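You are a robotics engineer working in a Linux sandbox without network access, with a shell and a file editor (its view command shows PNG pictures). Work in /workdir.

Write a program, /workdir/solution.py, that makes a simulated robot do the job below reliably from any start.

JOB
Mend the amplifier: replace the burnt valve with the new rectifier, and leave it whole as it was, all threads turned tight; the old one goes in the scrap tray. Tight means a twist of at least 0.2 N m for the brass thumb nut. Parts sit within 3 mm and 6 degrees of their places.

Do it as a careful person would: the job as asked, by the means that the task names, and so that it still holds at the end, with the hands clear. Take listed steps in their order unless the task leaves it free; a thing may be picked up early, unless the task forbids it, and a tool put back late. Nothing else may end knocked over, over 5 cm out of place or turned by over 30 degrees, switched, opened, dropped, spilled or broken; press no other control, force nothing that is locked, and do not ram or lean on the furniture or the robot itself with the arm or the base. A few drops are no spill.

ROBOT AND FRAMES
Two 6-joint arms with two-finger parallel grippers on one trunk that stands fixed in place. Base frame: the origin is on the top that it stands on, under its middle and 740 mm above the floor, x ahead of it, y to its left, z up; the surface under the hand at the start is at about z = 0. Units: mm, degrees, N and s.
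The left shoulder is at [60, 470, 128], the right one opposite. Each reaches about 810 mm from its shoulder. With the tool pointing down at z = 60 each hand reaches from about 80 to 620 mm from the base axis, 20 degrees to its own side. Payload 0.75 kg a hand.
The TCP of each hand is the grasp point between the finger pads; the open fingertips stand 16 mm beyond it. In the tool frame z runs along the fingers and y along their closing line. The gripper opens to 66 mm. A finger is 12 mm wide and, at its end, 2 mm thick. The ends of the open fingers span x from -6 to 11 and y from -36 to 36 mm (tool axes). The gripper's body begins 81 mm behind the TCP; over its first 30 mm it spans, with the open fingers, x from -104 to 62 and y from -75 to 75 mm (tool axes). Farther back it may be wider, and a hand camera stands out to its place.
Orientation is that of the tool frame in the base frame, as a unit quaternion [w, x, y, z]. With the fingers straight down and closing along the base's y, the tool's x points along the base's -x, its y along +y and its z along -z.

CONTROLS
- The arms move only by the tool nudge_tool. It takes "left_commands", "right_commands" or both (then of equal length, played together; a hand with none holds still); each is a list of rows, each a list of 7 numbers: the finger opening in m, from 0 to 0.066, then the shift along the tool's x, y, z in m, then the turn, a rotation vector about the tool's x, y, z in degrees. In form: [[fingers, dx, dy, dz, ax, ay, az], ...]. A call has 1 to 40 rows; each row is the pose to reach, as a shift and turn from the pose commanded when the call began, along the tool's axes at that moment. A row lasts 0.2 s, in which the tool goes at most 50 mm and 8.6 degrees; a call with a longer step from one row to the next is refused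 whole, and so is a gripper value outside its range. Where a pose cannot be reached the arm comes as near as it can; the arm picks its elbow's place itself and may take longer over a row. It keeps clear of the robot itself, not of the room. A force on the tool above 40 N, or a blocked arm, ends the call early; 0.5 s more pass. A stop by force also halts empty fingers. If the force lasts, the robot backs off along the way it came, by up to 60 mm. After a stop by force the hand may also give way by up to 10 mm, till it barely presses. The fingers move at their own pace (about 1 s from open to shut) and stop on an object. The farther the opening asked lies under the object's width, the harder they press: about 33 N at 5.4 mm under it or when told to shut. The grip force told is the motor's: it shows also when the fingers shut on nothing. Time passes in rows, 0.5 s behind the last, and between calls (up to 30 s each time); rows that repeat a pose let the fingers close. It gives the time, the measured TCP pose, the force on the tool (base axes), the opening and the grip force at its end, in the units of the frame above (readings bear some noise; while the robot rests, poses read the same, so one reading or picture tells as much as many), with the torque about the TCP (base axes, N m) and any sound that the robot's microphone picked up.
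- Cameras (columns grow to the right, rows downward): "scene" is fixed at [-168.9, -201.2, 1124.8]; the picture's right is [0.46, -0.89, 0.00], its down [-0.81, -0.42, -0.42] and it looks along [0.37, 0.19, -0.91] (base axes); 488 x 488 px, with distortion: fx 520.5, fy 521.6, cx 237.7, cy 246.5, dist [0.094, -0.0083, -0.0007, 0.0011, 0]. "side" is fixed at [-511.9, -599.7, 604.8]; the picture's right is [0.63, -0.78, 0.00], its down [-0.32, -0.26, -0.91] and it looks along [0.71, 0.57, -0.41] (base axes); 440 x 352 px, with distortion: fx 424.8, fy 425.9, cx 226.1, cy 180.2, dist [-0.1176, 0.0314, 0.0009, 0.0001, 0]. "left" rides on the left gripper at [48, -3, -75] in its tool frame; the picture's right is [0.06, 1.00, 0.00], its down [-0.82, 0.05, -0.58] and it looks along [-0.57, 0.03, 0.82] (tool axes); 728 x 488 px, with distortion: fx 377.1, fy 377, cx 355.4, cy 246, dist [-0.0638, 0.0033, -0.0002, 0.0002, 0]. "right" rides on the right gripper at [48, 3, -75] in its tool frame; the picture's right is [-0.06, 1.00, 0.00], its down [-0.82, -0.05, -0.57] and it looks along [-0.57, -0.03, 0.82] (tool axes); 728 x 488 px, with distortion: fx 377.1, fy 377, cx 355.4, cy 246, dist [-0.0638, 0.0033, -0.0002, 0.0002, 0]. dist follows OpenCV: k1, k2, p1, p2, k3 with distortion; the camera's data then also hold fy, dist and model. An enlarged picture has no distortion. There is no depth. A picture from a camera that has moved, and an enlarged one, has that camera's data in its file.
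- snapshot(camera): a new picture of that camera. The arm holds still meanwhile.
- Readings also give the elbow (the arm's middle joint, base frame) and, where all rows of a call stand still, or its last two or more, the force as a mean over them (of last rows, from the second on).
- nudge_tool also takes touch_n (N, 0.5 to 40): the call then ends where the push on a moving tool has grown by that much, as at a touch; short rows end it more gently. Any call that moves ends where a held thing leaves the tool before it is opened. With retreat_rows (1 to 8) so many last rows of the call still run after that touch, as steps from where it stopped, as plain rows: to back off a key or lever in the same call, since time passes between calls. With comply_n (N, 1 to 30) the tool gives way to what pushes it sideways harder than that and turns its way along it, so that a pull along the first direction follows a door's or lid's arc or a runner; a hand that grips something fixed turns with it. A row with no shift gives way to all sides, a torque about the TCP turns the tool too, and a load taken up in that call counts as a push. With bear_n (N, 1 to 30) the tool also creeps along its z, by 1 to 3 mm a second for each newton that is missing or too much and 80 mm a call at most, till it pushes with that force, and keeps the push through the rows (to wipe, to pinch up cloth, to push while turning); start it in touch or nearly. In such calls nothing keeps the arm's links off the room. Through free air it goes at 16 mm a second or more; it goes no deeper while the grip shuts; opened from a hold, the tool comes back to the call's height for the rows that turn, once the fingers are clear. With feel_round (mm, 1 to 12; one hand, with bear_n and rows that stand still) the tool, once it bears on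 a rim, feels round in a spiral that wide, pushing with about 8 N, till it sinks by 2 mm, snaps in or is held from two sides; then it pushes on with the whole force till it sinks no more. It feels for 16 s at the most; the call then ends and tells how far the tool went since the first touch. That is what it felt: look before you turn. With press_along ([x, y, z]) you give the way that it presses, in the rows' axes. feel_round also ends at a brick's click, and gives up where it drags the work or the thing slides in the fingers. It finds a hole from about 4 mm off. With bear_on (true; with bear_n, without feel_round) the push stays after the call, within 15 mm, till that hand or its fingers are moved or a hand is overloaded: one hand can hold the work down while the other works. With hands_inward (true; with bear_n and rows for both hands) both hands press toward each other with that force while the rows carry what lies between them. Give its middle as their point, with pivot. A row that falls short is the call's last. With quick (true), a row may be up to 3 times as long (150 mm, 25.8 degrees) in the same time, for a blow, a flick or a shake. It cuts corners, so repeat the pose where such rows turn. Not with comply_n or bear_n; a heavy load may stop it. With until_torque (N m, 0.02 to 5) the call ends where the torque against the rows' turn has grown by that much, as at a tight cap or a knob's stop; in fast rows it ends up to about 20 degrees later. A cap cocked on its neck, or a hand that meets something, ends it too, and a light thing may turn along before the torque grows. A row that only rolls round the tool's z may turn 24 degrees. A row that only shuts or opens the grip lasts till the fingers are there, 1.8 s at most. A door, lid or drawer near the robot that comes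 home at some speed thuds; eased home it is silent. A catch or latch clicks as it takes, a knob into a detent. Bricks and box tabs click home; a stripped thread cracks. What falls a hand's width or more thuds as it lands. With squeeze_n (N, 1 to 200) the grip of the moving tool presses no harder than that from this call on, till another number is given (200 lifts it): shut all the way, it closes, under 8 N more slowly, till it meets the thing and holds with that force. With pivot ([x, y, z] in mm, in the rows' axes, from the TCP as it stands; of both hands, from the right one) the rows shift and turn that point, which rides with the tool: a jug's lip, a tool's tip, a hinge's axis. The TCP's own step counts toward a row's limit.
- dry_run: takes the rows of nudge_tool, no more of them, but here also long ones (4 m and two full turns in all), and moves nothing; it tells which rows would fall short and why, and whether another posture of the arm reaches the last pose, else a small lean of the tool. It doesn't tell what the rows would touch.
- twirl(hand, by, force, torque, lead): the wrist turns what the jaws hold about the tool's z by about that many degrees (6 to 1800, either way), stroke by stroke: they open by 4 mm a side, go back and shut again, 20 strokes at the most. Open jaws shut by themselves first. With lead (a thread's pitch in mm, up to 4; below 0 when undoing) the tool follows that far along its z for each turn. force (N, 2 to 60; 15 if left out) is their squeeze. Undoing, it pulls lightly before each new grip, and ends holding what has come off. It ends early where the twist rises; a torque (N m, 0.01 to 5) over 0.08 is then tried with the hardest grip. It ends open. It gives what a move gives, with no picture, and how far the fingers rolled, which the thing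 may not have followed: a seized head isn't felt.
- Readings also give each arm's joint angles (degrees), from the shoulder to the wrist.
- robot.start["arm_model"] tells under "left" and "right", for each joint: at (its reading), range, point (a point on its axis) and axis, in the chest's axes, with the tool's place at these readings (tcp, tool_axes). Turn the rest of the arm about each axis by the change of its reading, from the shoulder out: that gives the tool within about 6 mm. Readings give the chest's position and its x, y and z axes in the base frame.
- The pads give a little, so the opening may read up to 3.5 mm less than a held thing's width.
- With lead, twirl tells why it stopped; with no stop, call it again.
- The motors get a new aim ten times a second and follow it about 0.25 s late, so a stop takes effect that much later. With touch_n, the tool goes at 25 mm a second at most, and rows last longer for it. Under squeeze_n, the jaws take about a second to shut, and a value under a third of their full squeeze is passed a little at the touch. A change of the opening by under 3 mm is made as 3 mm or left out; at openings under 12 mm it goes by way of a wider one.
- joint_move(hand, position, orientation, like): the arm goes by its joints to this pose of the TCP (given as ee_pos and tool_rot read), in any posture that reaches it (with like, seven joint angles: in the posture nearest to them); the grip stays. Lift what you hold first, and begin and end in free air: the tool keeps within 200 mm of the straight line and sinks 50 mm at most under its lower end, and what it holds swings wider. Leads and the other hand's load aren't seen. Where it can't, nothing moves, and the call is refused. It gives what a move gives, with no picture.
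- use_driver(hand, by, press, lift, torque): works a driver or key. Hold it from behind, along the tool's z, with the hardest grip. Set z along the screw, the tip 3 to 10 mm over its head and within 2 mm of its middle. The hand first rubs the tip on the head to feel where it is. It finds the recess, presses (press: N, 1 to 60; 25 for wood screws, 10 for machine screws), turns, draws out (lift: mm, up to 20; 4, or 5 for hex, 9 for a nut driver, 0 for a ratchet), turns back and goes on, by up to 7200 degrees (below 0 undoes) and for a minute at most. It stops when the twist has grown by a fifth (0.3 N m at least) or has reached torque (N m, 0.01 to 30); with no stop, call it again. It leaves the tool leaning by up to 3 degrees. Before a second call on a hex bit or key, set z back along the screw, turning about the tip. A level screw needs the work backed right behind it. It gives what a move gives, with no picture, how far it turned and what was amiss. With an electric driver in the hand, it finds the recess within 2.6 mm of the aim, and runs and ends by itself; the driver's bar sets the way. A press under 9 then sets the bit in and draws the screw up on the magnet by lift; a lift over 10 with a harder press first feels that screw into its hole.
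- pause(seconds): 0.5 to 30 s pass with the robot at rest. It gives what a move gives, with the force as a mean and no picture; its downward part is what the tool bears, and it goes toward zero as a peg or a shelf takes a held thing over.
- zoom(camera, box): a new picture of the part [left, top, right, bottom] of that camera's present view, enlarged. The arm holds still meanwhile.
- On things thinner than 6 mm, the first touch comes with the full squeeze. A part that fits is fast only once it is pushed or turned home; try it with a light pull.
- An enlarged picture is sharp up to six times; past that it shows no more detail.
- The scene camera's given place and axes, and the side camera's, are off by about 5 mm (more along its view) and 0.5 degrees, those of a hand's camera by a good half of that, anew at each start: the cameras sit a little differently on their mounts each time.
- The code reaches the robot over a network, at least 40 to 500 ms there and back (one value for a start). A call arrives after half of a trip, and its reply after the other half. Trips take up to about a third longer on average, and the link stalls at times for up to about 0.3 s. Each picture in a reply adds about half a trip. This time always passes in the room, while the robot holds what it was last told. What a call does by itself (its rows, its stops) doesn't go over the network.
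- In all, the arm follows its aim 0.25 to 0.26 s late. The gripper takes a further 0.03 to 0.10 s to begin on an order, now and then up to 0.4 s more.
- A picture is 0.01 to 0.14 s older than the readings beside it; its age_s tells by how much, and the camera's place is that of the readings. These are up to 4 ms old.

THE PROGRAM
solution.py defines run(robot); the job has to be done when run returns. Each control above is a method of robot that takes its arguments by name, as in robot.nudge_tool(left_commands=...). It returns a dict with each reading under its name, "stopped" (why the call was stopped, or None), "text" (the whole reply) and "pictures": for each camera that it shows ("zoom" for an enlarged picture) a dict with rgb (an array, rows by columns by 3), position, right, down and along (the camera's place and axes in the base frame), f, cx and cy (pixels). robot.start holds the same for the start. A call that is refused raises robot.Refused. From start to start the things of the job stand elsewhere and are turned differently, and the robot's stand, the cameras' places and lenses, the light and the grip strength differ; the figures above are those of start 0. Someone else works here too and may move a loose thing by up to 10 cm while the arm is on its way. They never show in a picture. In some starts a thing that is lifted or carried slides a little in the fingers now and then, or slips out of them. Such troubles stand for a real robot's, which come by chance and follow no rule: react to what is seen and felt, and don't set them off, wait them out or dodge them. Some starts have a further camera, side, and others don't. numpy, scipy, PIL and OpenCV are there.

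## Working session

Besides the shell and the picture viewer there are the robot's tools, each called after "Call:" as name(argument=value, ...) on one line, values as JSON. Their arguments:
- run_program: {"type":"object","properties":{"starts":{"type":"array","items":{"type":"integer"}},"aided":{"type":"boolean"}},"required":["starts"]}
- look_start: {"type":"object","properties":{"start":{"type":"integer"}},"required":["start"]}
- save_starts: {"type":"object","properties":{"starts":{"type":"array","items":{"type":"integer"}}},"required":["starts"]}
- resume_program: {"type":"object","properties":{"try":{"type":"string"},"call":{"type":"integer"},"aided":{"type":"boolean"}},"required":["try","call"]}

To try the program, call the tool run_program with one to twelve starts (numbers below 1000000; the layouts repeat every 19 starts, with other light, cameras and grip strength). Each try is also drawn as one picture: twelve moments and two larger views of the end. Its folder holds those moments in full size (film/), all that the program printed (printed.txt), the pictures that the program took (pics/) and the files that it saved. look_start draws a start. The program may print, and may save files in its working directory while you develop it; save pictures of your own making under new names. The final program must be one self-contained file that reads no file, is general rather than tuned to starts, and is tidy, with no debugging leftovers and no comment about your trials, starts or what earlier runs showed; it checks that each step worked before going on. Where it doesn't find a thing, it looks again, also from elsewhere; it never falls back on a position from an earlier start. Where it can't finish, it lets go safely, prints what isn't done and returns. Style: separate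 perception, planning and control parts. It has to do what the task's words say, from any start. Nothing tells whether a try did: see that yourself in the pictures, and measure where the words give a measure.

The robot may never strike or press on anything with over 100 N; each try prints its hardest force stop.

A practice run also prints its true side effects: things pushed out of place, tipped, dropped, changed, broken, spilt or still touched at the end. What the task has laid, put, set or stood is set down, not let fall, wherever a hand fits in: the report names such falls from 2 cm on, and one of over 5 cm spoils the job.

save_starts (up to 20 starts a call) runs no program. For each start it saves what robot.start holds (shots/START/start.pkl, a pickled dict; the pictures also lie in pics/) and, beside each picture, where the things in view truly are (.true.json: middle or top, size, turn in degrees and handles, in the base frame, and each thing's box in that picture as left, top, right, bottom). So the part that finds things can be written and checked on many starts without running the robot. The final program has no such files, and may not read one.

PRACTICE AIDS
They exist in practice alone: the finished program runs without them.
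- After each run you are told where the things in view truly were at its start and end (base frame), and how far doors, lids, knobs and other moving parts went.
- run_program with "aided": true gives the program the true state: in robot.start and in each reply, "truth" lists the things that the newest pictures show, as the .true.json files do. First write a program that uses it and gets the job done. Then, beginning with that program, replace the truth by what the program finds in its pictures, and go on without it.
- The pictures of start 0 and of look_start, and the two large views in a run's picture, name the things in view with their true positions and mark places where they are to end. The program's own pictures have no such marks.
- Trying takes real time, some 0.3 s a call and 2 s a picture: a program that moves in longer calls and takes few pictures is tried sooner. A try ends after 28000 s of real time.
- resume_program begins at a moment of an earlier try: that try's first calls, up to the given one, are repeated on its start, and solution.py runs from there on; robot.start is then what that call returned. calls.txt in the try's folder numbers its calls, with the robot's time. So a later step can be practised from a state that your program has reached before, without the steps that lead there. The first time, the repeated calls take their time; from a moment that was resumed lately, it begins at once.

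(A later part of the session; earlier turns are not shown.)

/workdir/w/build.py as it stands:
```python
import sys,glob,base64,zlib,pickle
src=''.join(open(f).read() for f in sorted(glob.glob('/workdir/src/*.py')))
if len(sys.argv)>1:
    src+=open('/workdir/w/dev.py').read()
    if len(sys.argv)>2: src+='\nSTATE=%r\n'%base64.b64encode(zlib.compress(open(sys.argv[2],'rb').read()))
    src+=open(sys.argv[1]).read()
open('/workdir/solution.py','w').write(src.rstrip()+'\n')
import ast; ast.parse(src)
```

Call:
resume_program(try="034_start76", call=763, aided=true)

```text
start 76: the program ran to its end; ended at 1878 s after 253 calls; force stops 0; side effects: none; picture: runs/042_start76/film.png
truly, at the start (base frame, mm): valve cage middle [165.0, -40.0, 103.0], turned -90.0 degrees; output valve middle [165.0, 6.0, 99.0], turned -90.0 degrees; rectifier middle [88.0, 211.0, 14.0], turned -136.0 degrees; brass thumb nut middle [165.0, 72.0, 60.0], turned -90.0 degrees; brass thumb nut middle [165.0, -152.0, 60.0], turned -90.0 degrees; amp scrap top [265.0, -320.0, 4.0], turned -90.0 degrees; scrap tray middle [265.0, -320.0, 15.0], turned -90.0 degrees; leaflet middle [402.0, 215.0, 133.0], turned -90.0 degrees; amplifier chassis middle [205.0, -40.0, 56.0], turned -90.0 degrees; valve stand middle [235.0, 190.0, 9.0], turned -90.0 degrees; valve socket carton middle [515.0, -500.0, 40.0], turned -94.0 degrees; mixed part carton middle [505.0, 760.0, 50.0], turned -93.0 degrees
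truly, at the end (base frame, mm): valve cage middle [164.0, -39.0, 103.0], turned -90.0 degrees; output valve middle [165.0, 6.0, 99.0], turned -90.0 degrees; output valve middle [165.0, -86.0, 99.0], turned -90.0 degrees; rectifier middle [165.0, -41.0, 105.0], turned -90.0 degrees; brass thumb nut middle [165.0, 72.0, 59.0], turned 11.0 degrees; brass thumb nut middle [165.0, -152.0, 59.0], turned -36.0 degrees; burnt valve middle [268.0, -317.0, 18.0], turned -5.0 degrees; amp scrap top [265.0, -320.0, 4.0], turned -90.0 degrees; amplifier chassis middle [205.0, -40.0, 56.0], turned -90.0 degrees; valve stand middle [235.0, 190.0, 9.0], turned -90.0 degrees; leaflet middle [402.0, 215.0, 133.0], turned -90.0 degrees; scrap tray middle [265.0, -320.0, 15.0], turned -90.0 degrees; valve socket carton middle [515.0, -500.0, 40.0], turned -94.0 degrees
```

```bash
cd /workdir; grep -h "TELL\|Error\|TROUBLE" runs/042*/log.txt | cut -c17-240
```

```text
as is sw-15 z72.8 w22.8 95/z60 0.50(2) 1.26(2) 1.35(4) 1.60(5) w22.0 76/z60 0.05(3) -0.15(3) -0.10(8) -0.15(6) w22.0 91/z60
again sw-15 z72.5 w22.8 91/z60 0.16(1) 0.78(1) 1.23(1) 1.53(3) w22.0 76/z60 0.03(3) -0.13(4) -0.05(3) -0.13(3) w22.0 91/z60
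zNone sw4 z72.2 w23.8 92/z60 0.09(0) 0.11(0) 0.09(0) 0.12(0) w23.8 73/z60 -0.20(0) -0.10(5) -0.11(0) -0.13(3) w23.8 92/z60
zNone sw12 z72.1 w23.4 92/z60 0.17(1) 0.12(2) 0.12(4) 0.10(4) w23.4 73/z60 -0.17(3) -0.14(-1) -0.13(5) -0.15(0) w23.4 92/z60
zNone sw17 z72.5 w23.1 92/z60 0.14(3) 0.12(0) 0.09(2) 0.16(5) w22.8 72/z60 -0.14(1) -0.16(2) -0.12(1) -0.14(2) w22.8 91/z60
zNone sw-2 z72.5 w24.1 93/z60 0.16(1) 0.17(1) 0.17(0) 0.63(2) w23.8 76/z60 -0.11(1) -0.13(2) -0.12(1) -0.08(3) w23.4 96/z60
z55.0 sw5 z75.2 w24.5 96/z60 0.14(0) 0.14(-3) 0.14(0) 0.14(0) w24.5 77/z60 -0.18(0) -0.12(0) -0.08(0) -0.15(-2) w24.5 96/z60
z55.0 sw12 z76.2 w24.1 96/z60 0.07(0) 0.16(0) 0.12(0) 0.14(-1) w24.1 77/z60 -0.08(0) -0.04(0) -0.17(-2) -0.16(-6) w24.1 96/z60
z55.0 sw17 z76.9 w24.1 96/z60 0.10(0) 0.10(-2) 0.11(0) 0.12(0) w24.1 77/z60 -0.13(0) -0.08(0) -0.14(0) -0.23(0) w24.1 96/z60
z50.5 sw5 z70.7 w24.5 96/z60 0.20(4) 0.20(2) 0.28(2) 0.29(2) w24.5 77/z60 -0.16(2) -0.21(1) -0.23(3) -0.18(2) w24.5 95/z60
z50.5 sw12 z71.3 w23.8 94/z60 0.14(5) 0.16(5) 0.19(7) 0.19(6) w23.8 74/z60 -0.17(3) -0.24(2) -0.22(3) -0.16(5) w23.8 93/z60
z50.5 sw17 z71.2 w23.1 92/z60 0.20(7) 0.22(5) 0.14(5) 0.16(5) w23.1 73/z60 -0.09(7) -0.20(5) -0.19(5) -0.23(6) w22.8 90/z60
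wrench False from 14 60/z60
wrench False from 14 31/z59
wrench True from 14 21/z59
wrench True from -1 16/z59
wrench True from -8 14/z59
wrench True from -10 12/z59
wrench True from -11 12/z59
wrench True from 17 11/z59
wrench True from 17 11/z59
wrench True from 15 11/z59
wrench True from 13 11/z59
wrench True from 11 11/z59
```

```bash
cd /workdir && python3 w/build.py && wc -l src/* && cat src/60_job.py
```

```text
   142 src/00_head.py
   353 src/10_vision.py
   188 src/20_models.py
   289 src/30_find.py
   203 src/35_plan.py
   236 src/36_grips.py
   299 src/40_arm.py
   236 src/50_bench.py
   584 src/60_job.py
  2530 total


# ======================================================================================
# Control: the repair
# ======================================================================================

SHUT, LOOSE = 19.0, 31.0  # openings for the strokes on a nut
STROKE, STROKE_LEAD = 30.0, 0.079  # a stroke's angle, and how far it moves the nut along its thread
SWING = 18.0  # so far either way, the hand may turn beside the cage
TIGHT = 0.33


def stroke(way, shut=SHUT):
    """The rows of one stroke on a nut: clockwise for way 1, back for -1."""
    half, whole = way * STROKE / 2, way * STROKE
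    return [(shut, 0), (shut, half), (shut, whole), (shut, whole), (LOOSE, whole), (LOOSE, half), (LOOSE, 0)]


class Repair(Workbench):
    """The steps of the job.  Each can be called again after a mishap, and goes on from where it got to."""

    def __init__(self, robot):
        super().__init__(robot)
        self.nuts = {1: Nut("left thumb nut"), -1: Nut("right thumb nut")}
        self.cage, self.burnt, self.rectifier = Cage(), Valve("burnt valve"), Valve("rectifier")
        for one, other in (self.nuts.values(), (self.burnt, self.rectifier)):
            one.twin, other.twin = other, one
        self.tray, self.stand = Box("scrap tray", TRAY, [RED], TRAY_WALLS), Box("stand", STAND, [WOOD, BROWN])
        self.socket = None

    def steps(self):
        return [("find the amplifier", self.find_bench),
                ("look over the bench", self.survey),
                ("take the left thumb nut off", lambda: self.take_nut_off(self.left)),
                ("take the right thumb nut off", lambda: self.take_nut_off(self.right)),
                ("take the cage off", self.take_cage_off),
                ("put the burnt valve in the scrap tray", self.scrap_burnt_valve),
                ("put the new rectifier in", self.put_rectifier_in),
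                ("put the cage back", self.put_cage_on),
                ("screw the right thumb nut tight", lambda: self.put_nut_on(self.right)),
                ("screw the left thumb nut tight", lambda: self.put_nut_on(self.left))]

    # ---- the first look round

    def find_bench(self):
        place_robot(self.room, self.arms)
        self.room.put("unseen", np.eye(4), [((100, -600, 0), (600, 700, 265))])
        for arm in self.arms:
            self.rest(arm)
        fixed = [name for name in ("scene", "side") if name in self.robot.start["pictures"]]
        bench = find_amplifier([View(self.robot.start["pictures"][name]) for name in fixed])
        if bench is None:
            bench = find_amplifier([View(self.robot.snapshot(camera=name)["pictures"][name]) for name in fixed])
        for arm in self.arms:
            arm.bench = needed(bench, "amplifier")
        place_robot(self.room, self.arms)
        self.room.put("unseen", np.eye(4), [((150, -700, 0), (400, 700, 280)), ((-60, -400, 0), (150, 400, 160))])
        self.room.put("chassis", np.eye(4), [CHASSIS, CAPACITOR] + CORES + BELLS + SOCKETS)
        self.note(self.cage, np.eye(4))
        self.note_valves()
        for end, nut in self.nuts.items():
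            self.note(nut, on_stud(end, NUT_SEAT_Z))
            self.room.put(f"stud {end}", on_stud(end, 0), [((0, 0, DECK_Z), (0, 0, STUD_TOP))], 3)

    def note_valves(self):
        self.room.put("valves", np.eye(4), [carry(seated_valve(socket), self.burnt.boxes[0])
                                            for socket in self.amplifier.valves], BASE_RADIUS)

    def calibrate(self, arm):
        """Learn how the hand's camera sits and where the hand truly is, by two looks at the amplifier."""
        self.travel(arm, needed(look_pose(arm, self.room, (30, 60 * arm.end, 60), 330), "place to look from"), OPEN)
        if not arm.calibrate_mount([self.robot.start["pictures"][arm.side], arm.picture()]):
            raise Trouble(f"the {arm.side} camera does not make out its fingers")
        return self.sight(arm, True)

    def survey(self):
        right = self.alone(self.right)
        views = [self.calibrate(right), self.look_at(right, (100, -280, 0), 380, 20),
                 self.look_at(right, (-120, -200, 0), 380)]
        self.gather(views, [self.tray])
        left = self.alone(self.left)
        views = [self.calibrate(left), self.look_at(left, (-100, 130, 0), 380),
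                 self.look_at(left, (-40, 300, 0), 380, -90), self.look_at(left, (120, 230, 0), 380, -20)]
        self.gather(views, [self.stand, self.rectifier])
        place_robot(self.room, self.arms)
        leaflet = find_leaflet(views[-1])
        self.room.put("unseen", np.eye(4), [((280, -900, 0), (600, 900, 110))])
        self.room.put("leaflet", pose((140, 250, 0)) @ LEAFLET_LEAN if leaflet is None else leaflet, [LEAFLET])
        for arm, part in ((self.left, self.rectifier), (self.right, self.tray)):
            if part.lost:
                self.search(self.alone(arm), part, (50, 250 * arm.end, 0))

    def gather(self, views, parts):
        for view in views:
            self.mat.add(view)
        for part in parts:
            for view in reversed(views):
                if self.spot(part, view):
                    break

    # ---- the thumb nuts

    def nut_height(self, arm, nut):
        """How high the nut sits on its stud; the hand has to be over it."""
        self.sight(arm, True)
        view = arm.look_closely(nut.pose[:3, 3] + NUT_HEIGHT * EZ, 22)
        T, fit = refit([view], nut_model, nut.pose, [1.5, 1.5, 4, 0, 0, 0], 30, 5)
        if not fit.good(0.4) or np.linalg.norm(T[:2, 3] - on_stud(arm.end, 0)[:2, 3]) > 5:
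            nut.lost = True
            raise Trouble(f"the {nut.name} is not on its stud")
        self.note(nut, on_stud(arm.end, T[2, 3]))
        return T[2, 3]

    def reach_nut(self, arm, nut, swing):
        """Put the open fingers round the nut on its stud; gives the nut's height."""
        self.travel(arm, stud_grip(arm.end, 95, 0), 44)
        self.sight(arm, True)
        arm.move(stud_grip(arm.end, 76, swing))
        z = np.clip(self.nut_height(arm, nut), NUT_SEAT_Z, STUD_TOP)
        arm.grip(36)
        arm.settle(stud_grip(arm.end, z + 16, swing), within=0.8)
        self.close_in(arm, stud_grip(arm.end, z, swing))
        return z

    def line_up(self, arm, goal):
        d = difference(goal, arm.pose)
        if np.linalg.norm(d[:2]) > 1.8 or abs(d[2]) > 2.5 or abs(d[5]) > 3:
            arm.settle(goal, within=1.0, twist=2.0)

    def unscrew(self, arm, nut):
        z = self.reach_nut(arm, nut, -STROKE / 2)
        for batch in range(26):
            self.line_up(arm, stud_grip(arm.end, min(z, THREAD_TOP), -STROKE / 2))
            if z > THREAD_TOP + 0.1 and self.lift_nut(arm, nut):
                return
            arm.roll(stroke(-1, SHUT if batch else 0) * 5)
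            z += 5 * STROKE_LEAD
        raise Trouble(f"the {nut.name} does not come off")

    def lift_nut(self, arm, nut):
        """Lift the nut off its stud; False if the thread still holds it."""
        nut.pose = on_stud(arm.end, THREAD_TOP)
        self.grasp(arm, nut)
        if arm.held_down():
            self.let_go(arm, LOOSE, nut.pose)
            return False
        self.amplifier.nuts.pop(arm.end, None)
        arm.move(shifted(arm.pose, 20 * EZ))
        return True

    def take_nut(self, arm, nut):
        """Take a loose nut from above; one that has fallen over is first turned back, a grip at a time."""
        for _ in range(6):
            self.approach(arm, nut, lambda: (needed(nut_grip(arm, self.room, nut), "grip for the nut"), 40), 55, 20)
            self.grasp(arm, nut)
            arm.move(shifted(arm.pose, 30 * EZ), pace=10.0)
            if nut.upright:
                return
            self.park_nut(arm)
        raise Trouble(f"the {nut.name} does not come to lie right way up")

    def park_nut(self, arm):
        place = nut_place(arm, self.room, self.mat, [self.rectifier.middle, self.tray.middle])
        self.set_down(arm, needed(place, "place for the nut"), 44, 55)

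    def take_nut_off(self, arm):
        nut = self.nuts[self.alone(arm).end]
        if arm.load is None and nut.lost:
            self.search(arm, nut)
            if not ground(nut.middle):
                self.amplifier.nuts.pop(arm.end, None)
                return
        if arm.load is None and self.at_stud(arm, nut):
            self.unscrew(arm, nut)
        self.amplifier.nuts.pop(arm.end, None)
        if arm.load is None:
            self.take_nut(arm, nut)
        self.park_nut(arm)

    @staticmethod
    def at_stud(arm, nut):
        return nut.upright and np.linalg.norm(nut.pose[:2, 3] - on_stud(arm.end, 0)[:2, 3]) < 6

    def start_nut(self, arm, nut):
        """Set the held nut on its stud and give it a first stroke; it is let go only once the thread holds it."""
        def over(z, offset=(0, 0, 0)):
            T = stud_grip(arm.end, z, STROKE / 2) @ arm.held
            return pose(on_stud(arm.end, z)[:3, 3] + offset, level(T)[:3, :3]) @ inverse(arm.held)

        self.travel(arm, over(88))
        self.sight(arm, True)
        for radius, angle in ((0, 0), (0.8, 90), (0, 0), (1.2, 0), (1.2, 180), (1.2, -90), (2, 60), (2, 120)):
            offset = radius * heading(angle * arm.end)
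            arm.move(over(71), pace=6.0)
            self.check_hold(arm, self.sight(arm, True), (NUT_HEIGHT * EZ, 22))
            tilt = angle_between(arm.held[:3, 2], -EZ)
            if tilt > 9:
                self.park_nut(arm)
                raise Trouble(f"the {nut.name} sits askew in the fingers")
            if tilt < 4:
                arm.held = pose(arm.held[:3, 3], hand_pose((0, 0, 0), 0)[:3, :3].T)
            arm.settle(over(66.5, offset), arm.held[:3, 3], twist=2.0)
            arm.touch_down(over(THREAD_TOP, offset), 4.5, 6, 1.5)
            arm.roll([(0, 10), (0, 20), (0, STROKE - 2)])
            arm.relax()
            if arm.held_down():
                self.let_go(arm, LOOSE, on_stud(arm.end, THREAD_TOP))
                self.amplifier.nuts[arm.end] = THREAD_TOP
                return self.swing_to(arm, STROKE / 2)
        self.park_nut(arm)
        raise Trouble(f"the thread does not take the {nut.name}")

    @staticmethod
    def swing_of(arm):
        return wrap(bearing(arm.pose[:3, 0]) - bearing(stud_grip(arm.end, 0, 0)[:3, 0]))

    def swing_to(self, arm, swing):
        """Roll the open fingers to where a stroke is to begin."""
        by = self.swing_of(arm) - swing
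        arm.roll([(LOOSE, by / 2), (LOOSE, by)])

    def screw_down(self, arm, nut):
        """Run the nut down its thread by quick strokes, until it is nearly home."""
        self.line_up(arm, stud_grip(arm.end, nut.pose[2, 3], STROKE / 2))
        z = self.nut_height(arm, nut)
        for _ in range(8):
            batches = int(min((z - NUT_SEAT_Z - 0.5) / (5 * STROKE_LEAD), 5))
            if batches < 1:
                return
            for batch in range(batches):
                self.line_up(arm, stud_grip(arm.end, min(z, THREAD_TOP) - 5 * STROKE_LEAD * batch, STROKE / 2))
                arm.roll(stroke(1) * 5, until_torque=0.25)
                if arm.stopped:
                    arm.grip(LOOSE)
                    break
            self.line_up(arm, stud_grip(arm.end, z - 5 * STROKE_LEAD * batches, STROKE / 2))
            before, z = z, self.nut_height(arm, nut)
            if before - z < 0.7 and z > THREAD_TOP - 1 and self.lift_nut(arm, nut):
                raise Trouble(f"the thread has not taken the {nut.name}")

    def wrench(self, arm, pace, torque):
        """One slow clockwise stroke; True if it has met that twist.

        The fingers slip on the nut's corners, so they are left where they will meet its flats again.
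        """
        start = min(self.swing_of(arm), SWING)
        self.line_up(arm, stud_grip(arm.end, NUT_SEAT_Z, start))
        arm.grip(0)
        angle = min(start + SWING, STROKE)
        angles = np.linspace(0, angle, max(round(angle / pace), 1) + 1)
        arm.roll([(0, a) for a in np.r_[angles[1:], angle]], until_torque=torque)
        met = bool(arm.stopped) and "torque" in arm.stopped
        if met:
            arm.relax()
        flats = self.swing_of(arm)
        arm.grip(LOOSE)
        self.swing_to(arm, flats + STROKE if flats + STROKE <= SWING else flats)
        return met

    def tighten(self, arm, nut):
        """Turn the nut until it meets the flange, then tight; weak fingers may slip before they reach TIGHT."""
        self.swing_to(arm, STROKE / 2)
        for _ in range(30):
            if self.wrench(arm, 7.5, 0.15) and self.nut_height(arm, nut) < NUT_SEAT_Z + 1.5:
                if any(self.wrench(arm, 2.5, torque) for torque in (TIGHT, TIGHT, TIGHT, 0.28, 0.28, 0.24)):
                    return
        raise Trouble(f"the {nut.name} does not come tight")

    def put_nut_on(self, arm):
        nut = self.nuts[self.alone(arm).end]
        if arm.load is None and nut.lost:
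            self.search(arm, nut)
        if arm.load is None and self.at_stud(arm, nut):
            self.amplifier.nuts[arm.end] = self.reach_nut(arm, nut, STROKE / 2)
        else:
            self.amplifier.nuts.pop(arm.end, None)
            if arm.load is None:
                self.take_nut(arm, nut)
            self.start_nut(arm, nut)
        self.screw_down(arm, nut)
        self.tighten(arm, nut)
        self.amplifier.nuts[arm.end] = NUT_SEAT_Z
        arm.grip(40)
        arm.move(shifted(arm.pose, 35 * EZ), pace=10.0)

    # ---- the cage

    def take_cage(self):
        arm, cage = self.right, self.cage
        if cage.lost or not self.spot(cage, self.look_at(arm, cage.middle, 280, 90 + bearing(cage.pose[:3, 0]))):
            self.search(arm, cage)
        grip = self.approach(arm, cage, lambda: (
            cage.pose @ needed(cage_grip(arm, self.room, cage), "grip for the cage"), OPEN), 45, 36)
        arm.settle(grip, within=0.8)
        self.grasp(arm, cage)
        self.amplifier.cage = None

    def lift_cage(self):
        """Lift the held cage straight up: off the valves, or off the mat."""
        arm = self.right
        now = arm.pose @ arm.held
        if np.linalg.norm(now[:2, 3]) < 40 and now[2, 3] < CAGE_LIFT - 5:
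            arm.move(shifted(arm.pose, 18 * EZ), pace=4.0)
            arm.move(shifted(inverse(arm.held), (now[0, 3], now[1, 3], CAGE_LIFT)), pace=10.0)
        elif now[2, 3] < 20 - DECK_Z:
            arm.move(shifted(arm.pose, 30 * EZ), pace=10.0)

    def take_cage_off(self):
        arm, cage = self.alone(self.right), self.cage
        if arm.load is None and cage.lost:
            self.search(arm, cage)
        if arm.load is None:
            if np.linalg.norm(cage.middle[:2]) > 120 and not ground(cage.middle):
                return
            self.take_cage()
        self.lift_cage()
        self.set_down(arm, needed(cage_place(arm, self.room, self.mat), "place for the cage"), OPEN, 50)

    def watch_cage(self, posts):
        """Let the left camera tell, from two posts, where the held cage truly is; gives by how much that is news."""
        left, right = self.left, self.right
        guess, wholes, closes = right.pose @ right.held, [], []
        for post in sorted(posts, key=lambda post: np.linalg.norm(post[:3, 3] - left.place)):
            if np.linalg.norm(post[:3, 3] - left.place) > 10:
                self.travel(left, post, OPEN)
            wholes.append(self.sight(left, True))
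            closes.append(left.look_closely(carry(guess, (0, STUD_Y - 10, DECK_Z)), 45))
        T = needed(find_held_cage(wholes, closes, guess), "cage in the left camera's views")
        right.held = inverse(right.pose) @ T
        return np.linalg.norm(difference(T, guess)[:2])

    def lower_cage(self, posts):
        """Lower the held cage over the valves, until its flanges lie on the deck."""
        arm = self.right

        def settle(z, dx=0.0, dy=0.0, within=0.4):
            arm.settle(shifted(inverse(arm.held), (dx, dy, z)), carry(arm.held, DECK_Z * EZ), within, 0.3)

        self.check_hold(arm, self.sight(arm))
        self.watch_cage(posts)
        settle(CAGE_LIFT, within=1.5)
        arm.move(shifted(inverse(arm.held), 20 * EZ), pace=8.0)
        for dx, dy in ((0, 0), (0, 0), (0, 2), (0, -2), (2, 0), (-2, 0)):
            for _ in range(3):
                settle(18, dx, dy)
                if self.watch_cage(posts) < 0.8:
                    break
            settle(17, dx, dy)
            if arm.touch_down(shifted(inverse(arm.held), (dx, dy, 0)), 12, 7) < 3:
                return
            arm.relax()
            arm.move(shifted(inverse(arm.held), 20 * EZ), pace=5.0)
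        raise Trouble("the cage does not go over its studs")

    def put_cage_on(self):
        arm = self.right
        if arm.load is None:
            self.alone(arm)
            self.take_cage()
        self.lift_cage()
        self.check_hold(arm, self.sight(arm))
        posts = needed(watching_posts(self.left, self.room), "places to watch the cage from")
        self.travel(self.left, posts[0], OPEN)
        self.sight(self.left, True)
        self.travel(arm, shifted(inverse(arm.held), (CAGE_LIFT + 3) * EZ))
        self.lower_cage(posts)
        self.let_go(arm, OPEN, np.eye(4))
        arm.move(backed(arm.pose, 50), pace=12.0)
        self.rest(self.left)
        self.check_cage(arm)

    def check_cage(self, arm):
        """See that the cage lies flat in its place, and note how it sits on its studs."""
        self.travel(arm, needed(look_pose(arm, self.room, (0, -60, 70), 280, 70), "place to look from"))
        view = arm.look()
        seen = arm.sight(self.amplifier, view.without(self.cage.points, 8))
        if not seen or not self.spot(self.cage, view.at(arm.pose @ arm.mount)):
            raise Trouble("the cage is not seen in its place")
        ends = [(0, end * STUD_Y, DECK_Z) for end in (-1, 1)]
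        if abs(carry(self.cage.pose, ends) - ends).max() > 3.5:
            raise Trouble("the cage does not lie flat in its place")
        self.amplifier.cage = shifted(level(self.cage.pose), -self.cage.pose[2, 3] * EZ)

    # ---- the valves

    @property
    def seat(self):
        return seated_valve(self.socket)

    def in_socket(self, valve):
        return valve.upright and np.linalg.norm(valve.pose[:3, 3] - self.seat[:3, 3]) < 9

    def take_standing(self, arm, valve):
        """Take an upright valve from above, with the grip that will suit it in the socket."""
        def plan():
            if not valve.upright:
                raise Trouble(f"the {valve.name} has fallen over")
            grip = socket_grip(arm, self.room, self.seat, valve)
            return valve.pose @ needed(grip, f"grip for the {valve.name}"), 42

        arm.settle(self.approach(arm, valve, plan, 50, 42), within=0.5)
        if not valve.keyed and valve is self.rectifier:
            raise Trouble("the rectifier has been moved")
        self.grasp(arm, valve, gently=True)

    def take_lying(self, arm, valve, for_standing):
        def plan():
            grip = lying_grip(arm, self.room, valve, for_standing) if for_standing else None
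            return needed(grip or lying_grip(arm, self.room, valve, False), f"grip for the {valve.name}")

        self.approach(arm, valve, plan, 50, 28)
        self.grasp(arm, valve)
        valve.keyed = False
        arm.move(shifted(arm.pose, 40 * EZ), pace=10.0)
        self.check_hold(arm, arm.look())

    def pull_out(self, arm):
        start = arm.pose
        for force in range(8, 40, 2):
            rise = arm.place[2] - start[2, 3]
            if rise > PIN_LENGTH + 2:
                arm.relax()
                arm.move(shifted(start, 32 * EZ), pace=10.0)
                return
            arm.strain(shifted(start, rise * EZ), force, 0.6)
        self.let_go(arm, 36, self.seat)
        raise Trouble("the burnt valve does not come out")

    def find_burnt_valve(self, arm):
        views = (self.look_at(arm, (0, 0, 90), 240, facing, True) for facing in (0, 60, 120))
        self.socket = needed(next((k for k in map(find_burnt_socket, views) if k is not None), None), "burnt valve")
        self.note(self.burnt, self.seat)
        self.amplifier.valves.remove(self.socket)
        self.note_valves()

    def scrap_burnt_valve(self):
        arm, valve, tray = self.alone(self.right), self.burnt, self.tray
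        if self.socket is None:
            self.find_burnt_valve(arm)
        if arm.load is None:
            if valve.lost:
                self.search(arm, valve)
            if self.in_tray(valve):
                return
            plugged = self.in_socket(valve)
            self.take_standing(arm, valve) if valve.upright else self.take_lying(arm, valve, False)
            if plugged:
                self.pull_out(arm)
                arm.move(needed(socket_porch(arm, self.room, self.seat @ inverse(arm.held)), "way out"))
        if tray.lost or not self.spot(tray, self.look_at(arm, tray.middle, 340)):
            self.search(arm, tray)
        self.lay_down(arm, [(tray.middle, bearing(tray.pose[:3, 1]) + half) for half in (0, 180)], tray)
        view = self.look_at(arm, tray.middle, 260)
        if not self.spot(valve, view) or not self.spot(tray, view) or not self.in_tray(valve):
            raise Trouble("the burnt valve is not seen in the scrap tray")

    def in_tray(self, valve):
        x, y, z = carry(inverse(self.tray.pose), valve.middle)
        return abs(x) < 42 and abs(y) < 62 and z < 28

    def find_stripe(self, arm, valve):
        """Look at a standing valve from several sides, until its stripe shows well away from its outline."""
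        place, points = valve.pose[:3, 3], hand_points(OPEN)
        facings = [bearing(place - arm.shoulder) + swing for swing in (0, 120, -120, 60, -60, 180)]
        while facings:
            facing = facings.pop(0)
            goal = hand_pose(place + 125 * EZ - 50 * heading(facing), facing)
            if ease(arm, [goal], self.room, points) < 0.3:
                continue
            self.travel(arm, goal, OPEN)
            if not self.spot(valve, self.sight(arm)) or not valve.upright:
                raise Trouble("the rectifier does not stand where it was set down")
            view = arm.look_closely(carry(valve.pose, 40 * EZ), 50)
            T, _ = refit([view], valve_model, level(valve.pose), [2, 2, 2, 0, 0, 0], 12, 3)
            stripe = stripe_bearing(view, T)
            if stripe is not None:
                aside, again = wrap(bearing(T[:3, 0]) + stripe + 180 - facing), valve.keyed
                self.note(valve, T @ spin(stripe + 180))
                valve.keyed = True
                facings = [] if abs(aside) < 48 or again else [facing + share * aside for share in (0.7, 0.4)]
        if not valve.keyed:
            raise Trouble("the rectifier's stripe is not seen")

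    def plug_in(self, arm):
        """Carry the held rectifier over its socket, find the holes with its pins and push it home."""
        def seated(dx=0.0, dy=0.0, twist=0.0):
            return shifted(self.seat, (dx, dy, 0)) @ spin(twist) @ inverse(arm.held)

        def height():
            return (arm.pose @ arm.held)[2, 3] - self.seat[2, 3]

        if np.linalg.norm((arm.pose @ arm.held - self.seat)[:2, 3]) > 10:
            self.travel(arm, needed(socket_porch(arm, self.room, seated()), "way to the socket"))
            self.check_hold(arm, self.sight(arm))
        arm.move(shifted(seated(), 28 * EZ), pace=12.0)
        for offset in [(0, 0, twist) for twist in (0, 0, 7, -7)] + [1.2 * heading(a) for a in (0, 180, 90, -90)]:
            arm.settle(shifted(seated(*offset), 20 * EZ), arm.held[:3, 3], 0.8)
            self.check_hold(arm, self.sight(arm, True), (45 * EZ, 45))
            arm.settle(shifted(seated(*offset), 17 * EZ), arm.held[:3, 3])
            arm.touch_down(seated(*offset), 13, -6, 12)
            for force in range(9, 37, 3):
                arm.strain(shifted(seated(*offset), (height() - 1) * EZ), -force)
                if height() < 2.5 or arm.heard("snap"):
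                    arm.strain(seated(*offset), -force - 3)
                    return
                if force >= 15 and height() > 9.8:
                    break
            arm.relax()
            arm.move(shifted(arm.pose, (22 - height()) * EZ), pace=5.0)
        self.rectifier.keyed = False
        raise Trouble("the rectifier does not go into its socket")

    def put_rectifier_in(self):
        valve = self.rectifier
        for _ in range(14):
            arm = next((arm for arm in self.arms if arm.load is valve), None)
            if arm is None:
                arm = self.alone(min(self.arms, key=lambda arm: np.linalg.norm(valve.middle - arm.shoulder + 60 * EY)))
                if valve.lost:
                    self.search(arm, valve)
                elif self.in_socket(valve) and valve.pose[2, 3] < self.seat[2, 3] + 4:
                    self.amplifier.valves.add(self.socket)
                    self.room.take(valve.name)
                    return self.note_valves()
                elif not valve.upright:
                    self.take_lying(arm, valve, True)
                elif not valve.keyed:
                    self.find_stripe(arm, valve)
                else:
                    self.take_standing(arm, valve)
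                    arm.move(shifted(arm.pose, 25 * EZ), pace=10.0)
            elif valve.keyed:
                self.plug_in(arm)
                self.let_go(arm, 36)
                arm.move(shifted(arm.pose, 50 * EZ), pace=10.0)
                self.spot(valve, self.look_at(arm, self.seat[:3, 3] + 30 * EZ, 200, -20, True))
            else:
                self.stand_up(arm)
        raise Trouble("the rectifier is not in its socket")

    def stand_up(self, arm):
        """Stand the held rectifier on its pins; if this grip does not allow it, lay it where another will."""
        place = standing_place(arm, self.room, self.mat)
        if place is not None:
            return self.set_down(arm, place, 60, 70)
        spots = mat_spots(self.room, self.mat, arm.shoulder, 450, 70)
        spots = sorted(spots, key=lambda spot: abs(np.linalg.norm((spot - arm.shoulder)[:2]) - 350))[:12]
        self.lay_down(arm, [(spot, bearing(arm.shoulder - spot) + swing) for swing in (0, 45, -45) for spot in spots])
        self.spot(self.rectifier, self.sight(arm))

    # ---- the end

    def put_away(self, arm):
        if arm.load is self.cage:
            self.take_cage_off()
        elif isinstance(arm.load, Nut):
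            self.park_nut(arm)
        elif arm.load is not None:
            self.stand_up(arm)

    def leave(self):
        """Put down whatever a hand still holds, and take the hands clear; tells whether they are."""
        for arm in self.arms:
            with contextlib.suppress(Trouble):
                self.persist(lambda: self.put_away(arm), 2)
            with contextlib.suppress(Trouble):
                if arm.load is not None:
                    self.put_down_here(arm)
            with contextlib.suppress(Trouble):
                self.persist(lambda: self.rest(arm), 3)
        return all(arm.resting for arm in self.arms)


def run(robot):
    repair = Repair(robot)
    steps = repair.steps()
    for number, (_, action) in enumerate(steps):
        try:
            repair.persist(action)
        except Trouble as trouble:
            print(f"Stopped: {trouble}. Not done: {'; '.join(name for name, _ in steps[number:])}.")
            break
    if not repair.leave():
        print("Not done: take the hands clear.")
```

```bash
cd /workdir && cat src/40_arm.py && cat w/sub.py
```

```text
# ======================================================================================
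# Control: one arm
# ======================================================================================

OPEN = 66.0
PLAY = np.array([0.25, 0.42, 0.33, 0.08, 0.03, 0.27])  # how far a moving joint trails its aim
STIFFNESS = np.array([43.0, 265.0, 227.0, 10.4, 37.1, 10.4])  # of each joint, in N m a radian


class Arm:
    """An arm that learns from its camera where its hand truly is, and moves by that.

    The true pose is  base @ forward(q + offsets) @ tool.  A Kalman filter keeps the 18
    numbers of offsets, base and tool.  `aim` is the posture that is commanded at present.
    `load` is the part in the fingers, if any, and `held` its pose in the tool frame.
    """

    def __init__(self, robot, side, start):
        self.robot, self.side = robot, side
        self.end = 1 if side == "left" else -1
        chest = pose(start["chest position"], np.array(start["chest axes"], float).T)
        self.chain = Chain(start["arm_model"][side], chest)
        self.read(start)
        self.opening = OPEN
        self.rated_mount = inverse(self.read_pose) @ View(start["pictures"][side]).pose
        self.mount = self.rated_mount
        self.bench = np.eye(4)
        self.errors = np.zeros(18)
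        self.cov = np.diag(np.array([1.2, 1, 1, 2.5, 2, 2.5, 12, 12, 3, 0.6, 0.6, 2, 1, 1, 1, 0.3, 0.3, 0.3]) ** 2)
        self.aim = self.q.copy()
        self.load = self.held = self.last_view = None
        self.resting = False

    # ---- readings and the true pose

    def read(self, reply):
        w, x, y, z = reply[self.side + "_tool_rot"]
        self.q = np.array(reply[self.side + "_joint angles"], float)[JOINTS]
        self.locate(pose(reply[self.side + "_ee_pos"], Rotation.from_quat([x, y, z, w]).as_matrix()))
        self.force = np.array(reply[self.side + "_force"], float)
        self.torque = np.array(reply[self.side + "_ft_torque"], float)
        self.width = float(reply[self.side + "_grip_width"])
        self.grip_force = float(reply[self.side + "_gripper_force"])
        self.stopped, self.text = reply.get("stopped"), reply.get("text", "")

    def locate(self, read_pose):
        """Refine the joint angles by a reading of the tool's pose."""
        self.read_pose = read_pose
        T, J = self.chain.motion(self.q)
        weight = np.array([1, 1, 1, 0.5, 0.5, 0.5])
        J, miss = J * weight[:, None], difference(read_pose, T) * weight
        self.q = self.q + np.linalg.solve(J.T @ J + np.eye(6), J.T @ miss)

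    def base(self, errors):
        foot = pose(carry(self.chain.chest, self.chain.points[0]))
        return inverse(self.bench) @ foot @ step(errors[6:12]) @ inverse(foot)

    def true_pose(self, q, errors=None):
        errors = self.errors if errors is None else errors
        return self.base(errors) @ self.chain.forward(q + errors[:6]) @ step(errors[12:])

    @property
    def pose(self):
        return self.true_pose(self.q)

    @property
    def place(self):
        return self.pose[:3, 3]

    def joint_places(self, q):
        return carry(self.base(self.errors), self.chain.frames(q + self.errors[:6])[2])

    @property
    def shoulder(self):
        return self.joint_places(self.q)[1]

    def joints_for(self, goal):
        q = self.chain.solve(inverse(self.base(self.errors)) @ goal @ inverse(step(self.errors[12:])))
        return None if q is None else q - self.errors[:6]

    def reach_for(self, goal):
        q = self.joints_for(goal)
        if q is None:
            raise Trouble(f"the {self.side} arm cannot reach {np.round(goal[:3, 3])}")
        return q

    def outline(self, opening=0.0):
        """Points on the hand and its load, in the tool frame."""
        if self.load is None:
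            return hand_points(max(self.width, opening or 0.0))
        return np.vstack([hand_points(self.width), carry(self.held, self.load.points)])

    @property
    def slipped(self):
        return self.load is not None and abs(self.width - self.load.width) > 7

    def heard(self, sound):
        return any(line.startswith("heard") and sound in line for line in self.text.splitlines())

    # ---- the hand camera

    def view(self, picture):
        view = View(picture)
        self.locate(view.pose @ inverse(self.rated_mount))
        view = view.at(self.mount)
        hulls = finger_hulls(max(self.width, 0.0))
        for hull in hulls + ([] if self.load is None else [carry(self.held, self.load.points)]):
            view = view.without(hull, 5 * view.focal[0] / 377)
        return view.at(self.pose @ self.mount)

    def picture(self):
        return self.robot.snapshot(camera=self.side)["pictures"][self.side]

    def look(self):
        self.last_view = self.view(self.picture())
        return self.last_view

    def look_closely(self, point, radius):
        """An enlarged view of what lies within `radius` of a point."""
        whole = self.last_view.at(self.pose @ self.mount)
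        middle = whole.pixels(point)
        half = max(radius * whole.focal[0] / max(whole.depth(point), 20.0), whole.height / 12)
        half = min(half, whole.height / 2) * np.array([whole.width / whole.height, 1])
        middle = np.clip(middle, half, np.array([whole.width, whole.height]) - half)
        box = [int(round(v)) for v in np.r_[middle - half, middle + half]]
        return self.view(self.robot.zoom(camera=self.side, box=box)["pictures"]["zoom"])

    def calibrate_mount(self, pictures):
        """Find how the camera truly sits, from the open fingers in its pictures."""
        views = [View(picture).at(self.mount) for picture in pictures]
        fit = fit_edges(views, finger_model(OPEN + 0.05), lambda x: self.mount @ inverse(self.mount @ step(x)),
                        [2.5, 2.5, 3.5, 0.25, 0.25, 0.25], (28, 20, 14, 8, 5, 3, 2))
        if fit.good(0.6):
            self.mount = self.mount @ step(fit.x)
        return fit.good(0.6)

    def camera_slopes(self):
        back = inverse(self.pose @ self.mount)
        return np.stack([step_of(back @ self.true_pose(self.q, self.errors + 0.01 * e) @ self.mount) / 0.01
                         for e in np.eye(18)], 1)

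    def sight(self, model, view):
        """Correct the hand's pose by how the amplifier looks in a view; tells whether it was seen."""
        drift = np.array([0.02, 0.03, 0.03, 0.06, 0.06, 0.08] + [0.1] * 3 + [0] * 3 + [0.05] * 3 + [0] * 3)
        self.cov = self.cov + np.diag(drift ** 2)
        H, camera = self.camera_slopes(), view.pose
        doubt = H @ self.cov @ H.T
        loose = doubt + np.diag([1.5, 1.5, 1.5, 0.5, 0.5, 0.5]) ** 2

        def place(x):
            return camera @ inverse(camera @ step(x))

        fit = None
        if np.sqrt(np.trace(doubt[3:, 3:])) < 1.5:
            fit = fit_edges([view], model, place, loose, (9, 5, 3, 2))
        if fit is None or not fit.good():
            start = np.r_[0, 0, 0, search_camera_turn(view, model)]
            fit = fit_edges([view], model, place, 4 * loose + np.eye(6), (16, 12, 8, 5, 3, 2), start)
        if not fit.good(count=50):
            return False
        noise = fit.cov + np.diag([0.1, 0.1, 0.1, 0.03, 0.03, 0.03]) ** 2
        gain = self.cov @ H.T @ np.linalg.inv(doubt + noise)
        before, seen = self.errors.copy(), camera @ step(fit.x)
        for _ in range(3):
            miss = step_of(inverse(self.pose @ self.mount) @ seen)
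            self.errors = before + gain @ (miss + H @ (self.errors - before))
        self.cov = self.cov - gain @ H @ self.cov
        return True

    # ---- moves

    def command(self, steps, openings, **options):
        """One call of rows: each a step from the present command, with an opening."""
        rows = [[float(v) for v in np.r_[np.clip(opening, 0, OPEN) / 1000, x[:3] / 1000, x[3:]]]
                for x, opening in zip(np.array(steps, float), openings)]
        try:
            self.read(self.robot.nudge_tool(**{self.side + "_commands": rows}, **options))
        except self.robot.Refused as refusal:
            raise Trouble(f"a move was refused: {refusal}") from refusal
        self.opening, self.resting = openings[-1], False
        aim = self.chain.solve(self.chain.forward(self.aim) @ step(steps[-1]))
        self.aim = self.q.copy() if self.stopped or aim is None else aim
        if self.slipped:
            raise Trouble(f"the {self.load.name} has slipped out of the fingers")

    def send(self, aims, opening=None):
        """Command the joints through these aims, with as many rows as the row limits ask for."""
        poses = [self.chain.forward(self.aim)]
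        for aim in map(self.chain.forward, aims):
            last, d = poses[-1], difference(aim, poses[-1])
            count = int(max(np.linalg.norm(d[:3]) / 48, np.linalg.norm(d[3:]) / 8.3)) + 1
            poses += [blend(last, aim, (i + 1) / count) for i in range(count)]
        for first in range(0, len(poses) - 1, 40):
            steps = [step_of(inverse(poses[first]) @ T) for T in poses[first + 1:first + 41]]
            self.command(steps, [self.opening if opening is None else opening] * len(steps))
            if self.stopped:
                raise Trouble(f"the {self.side} hand was {self.stopped}")

    def route(self, goals, pace, swing):
        """Joint angles, a row apart, along straight lines through the goals."""
        q, now, path = self.q, self.pose, []
        for goal in goals:
            d = difference(goal, now)
            count = int(np.ceil(max(np.linalg.norm(d[:3]) / pace, np.linalg.norm(d[3:]) / swing, 1e-3)))
            for i in range(count):
                q, before = self.reach_for(blend(now, goal, (i + 1) / count)), q
                if self.chain.room(q) < min(-3, self.chain.room(before)) or abs(q - before).max() > 40:
                    raise Trouble(f"the {self.side} arm cannot go straight to {np.round(goal[:3, 3])}")
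                path.append(q)
            now = goal
        return path

    def lead(self, path):
        """Aims that lead each joint by its play, so that the hand keeps to the path."""
        aims, lag, q = [], self.aim - self.q, self.q
        for goal in path:
            lag = np.where(abs(goal - q) > 0.025, np.sign(goal - q) * PLAY, lag)
            aims.append(goal + lag)
            q = goal
        return aims, lag

    def follow(self, path, opening=None):
        """Run along a path of joint angles."""
        for first in range(0, len(path), 18):
            aims, meant = self.lead(path[first:first + 18])
            self.send(aims, opening)
            lag = self.aim - self.q
            self.aim = self.q + np.where(abs(lag - meant) < PLAY, 0.5 * (lag + meant), meant)

    def move(self, *goals, pace=15.0, swing=7.0, opening=None):
        self.follow(self.route(goals, pace, swing), opening)

    def settle(self, goal, tip=(0, 0, 0), within=0.3, twist=0.5):
        """Close in on a pose; `tip` (tool frame) is the point that has to come over its place.

        The big joints stick and slip, so the last millimetres are left to the wrist.
        """
        for _ in range(3):
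            d = difference(goal, self.pose)
            if np.linalg.norm(d[:2]) < 2.5 and abs(d[2]) < 2 and np.linalg.norm(d[3:5]) < 1:
                break
            self.move(goal, pace=6.0, swing=3.0)

        def miss(q):
            T = self.true_pose(q)
            return np.r_[(carry(goal, tip) - carry(T, tip))[:2], difference(goal, T)[5]]

        for _ in range(6):
            left = miss(self.q)
            if np.linalg.norm(left[:2]) < within and abs(left[2]) < twist:
                break
            slopes = np.stack([(left - miss(self.q + 0.01 * e)) / 0.01 for e in np.eye(6)[3:]], 1)
            change = np.r_[0, 0, 0, np.linalg.solve(slopes.T @ slopes + 0.01 * np.eye(3), slopes.T @ left)]
            change[5] *= abs(change[5]) > 0.6 * twist
            self.follow([self.q + 0.85 * change] * 2)
        return float(np.linalg.norm(miss(self.q)[:2]))

    def touch_down(self, goal, start, depth, expected=2.0):
        """Lower the hand by small steps until it bears on something; gives its height above the goal.

        Friction shows as force, so above the `expected` height only a clear halt counts.
        """
        self.move(shifted(goal, start * EZ), pace=4.0)
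        free = max(self.force[2], 0.0)
        for z in np.arange(start - 2, -depth, -2.0):
            self.send(self.lead([self.reach_for(shifted(goal, z * EZ))])[0])
            height = self.place[2] - goal[2, 3]
            if height - z > 6 or (height < expected and height - z > 1.5 and self.force[2] - free > 4):
                break
        return self.place[2] - goal[2, 3]

    def strain(self, goal, force, straight=0.0):
        """Aim past a pose by as much as makes the soft joints give this upward force there.

        With `straight` near 1 the force is less pure, but the hand springs straight up if it comes free.
        """
        q = self.reach_for(goal)
        torques = np.degrees(self.chain.motion(q)[1][2]) * force / 1000
        pure = q + np.degrees(torques / STIFFNESS)
        upright = self.joints_for(shifted(goal, (self.true_pose(pure)[2, 3] - goal[2, 3]) * EZ))
        self.send([pure if upright is None else pure + straight * (upright - pure)] * 2)

    def held_down(self):
        """Try to lift the hand a little; True if something keeps it where it is."""
        before = self.place[2]
        self.send(self.lead(self.route([shifted(self.pose, 13 * EZ)], 5.0, 3.0))[0])
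        return self.place[2] - before < 6.5

    def relax(self):
        """Take the strain off the joints, so that the hand does not spring when it lets go."""
        self.send([self.q] * 2)

    def grip(self, opening, squeeze=200):
        self.command(np.zeros((2, 6)), [opening] * 2, squeeze_n=squeeze)

    def roll(self, rows, **options):
        """Turn about the fingers' axis; each row is an opening and an angle, clockwise from above."""
        self.command([(0, 0, 0, 0, 0, angle) for _, angle in rows], [opening for opening, _ in rows], **options)
import re
def rd(p): return open('/workdir/src/'+p).read()
def sub(p,a,b):
    s=rd(p); assert s.count(a)==1,(p,a,s.count(a)); open('/workdir/src/'+p,'w').write(s.replace(a,b))
def put(p,name,new,indent=''):
    """replace def/class `name` (up to the next def/class/comment at the same or lower indent)"""
    L=rd(p).split('\n'); i=[k for k,l in enumerate(L) if re.match(indent+r'(def|class) '+name+r'\b',l)]; assert len(i)==1,(name,i); i=i[0]
    j=i+1
    while j<len(L) and (not L[j].strip() or L[j].startswith(indent+' ')): j+=1
    while not L[j-1].strip(): j-=1
    L[i:j]=new.strip('\n').split('\n') if new else []
    open('/workdir/src/'+p,'w').write('\n'.join(L))
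M='    '
```

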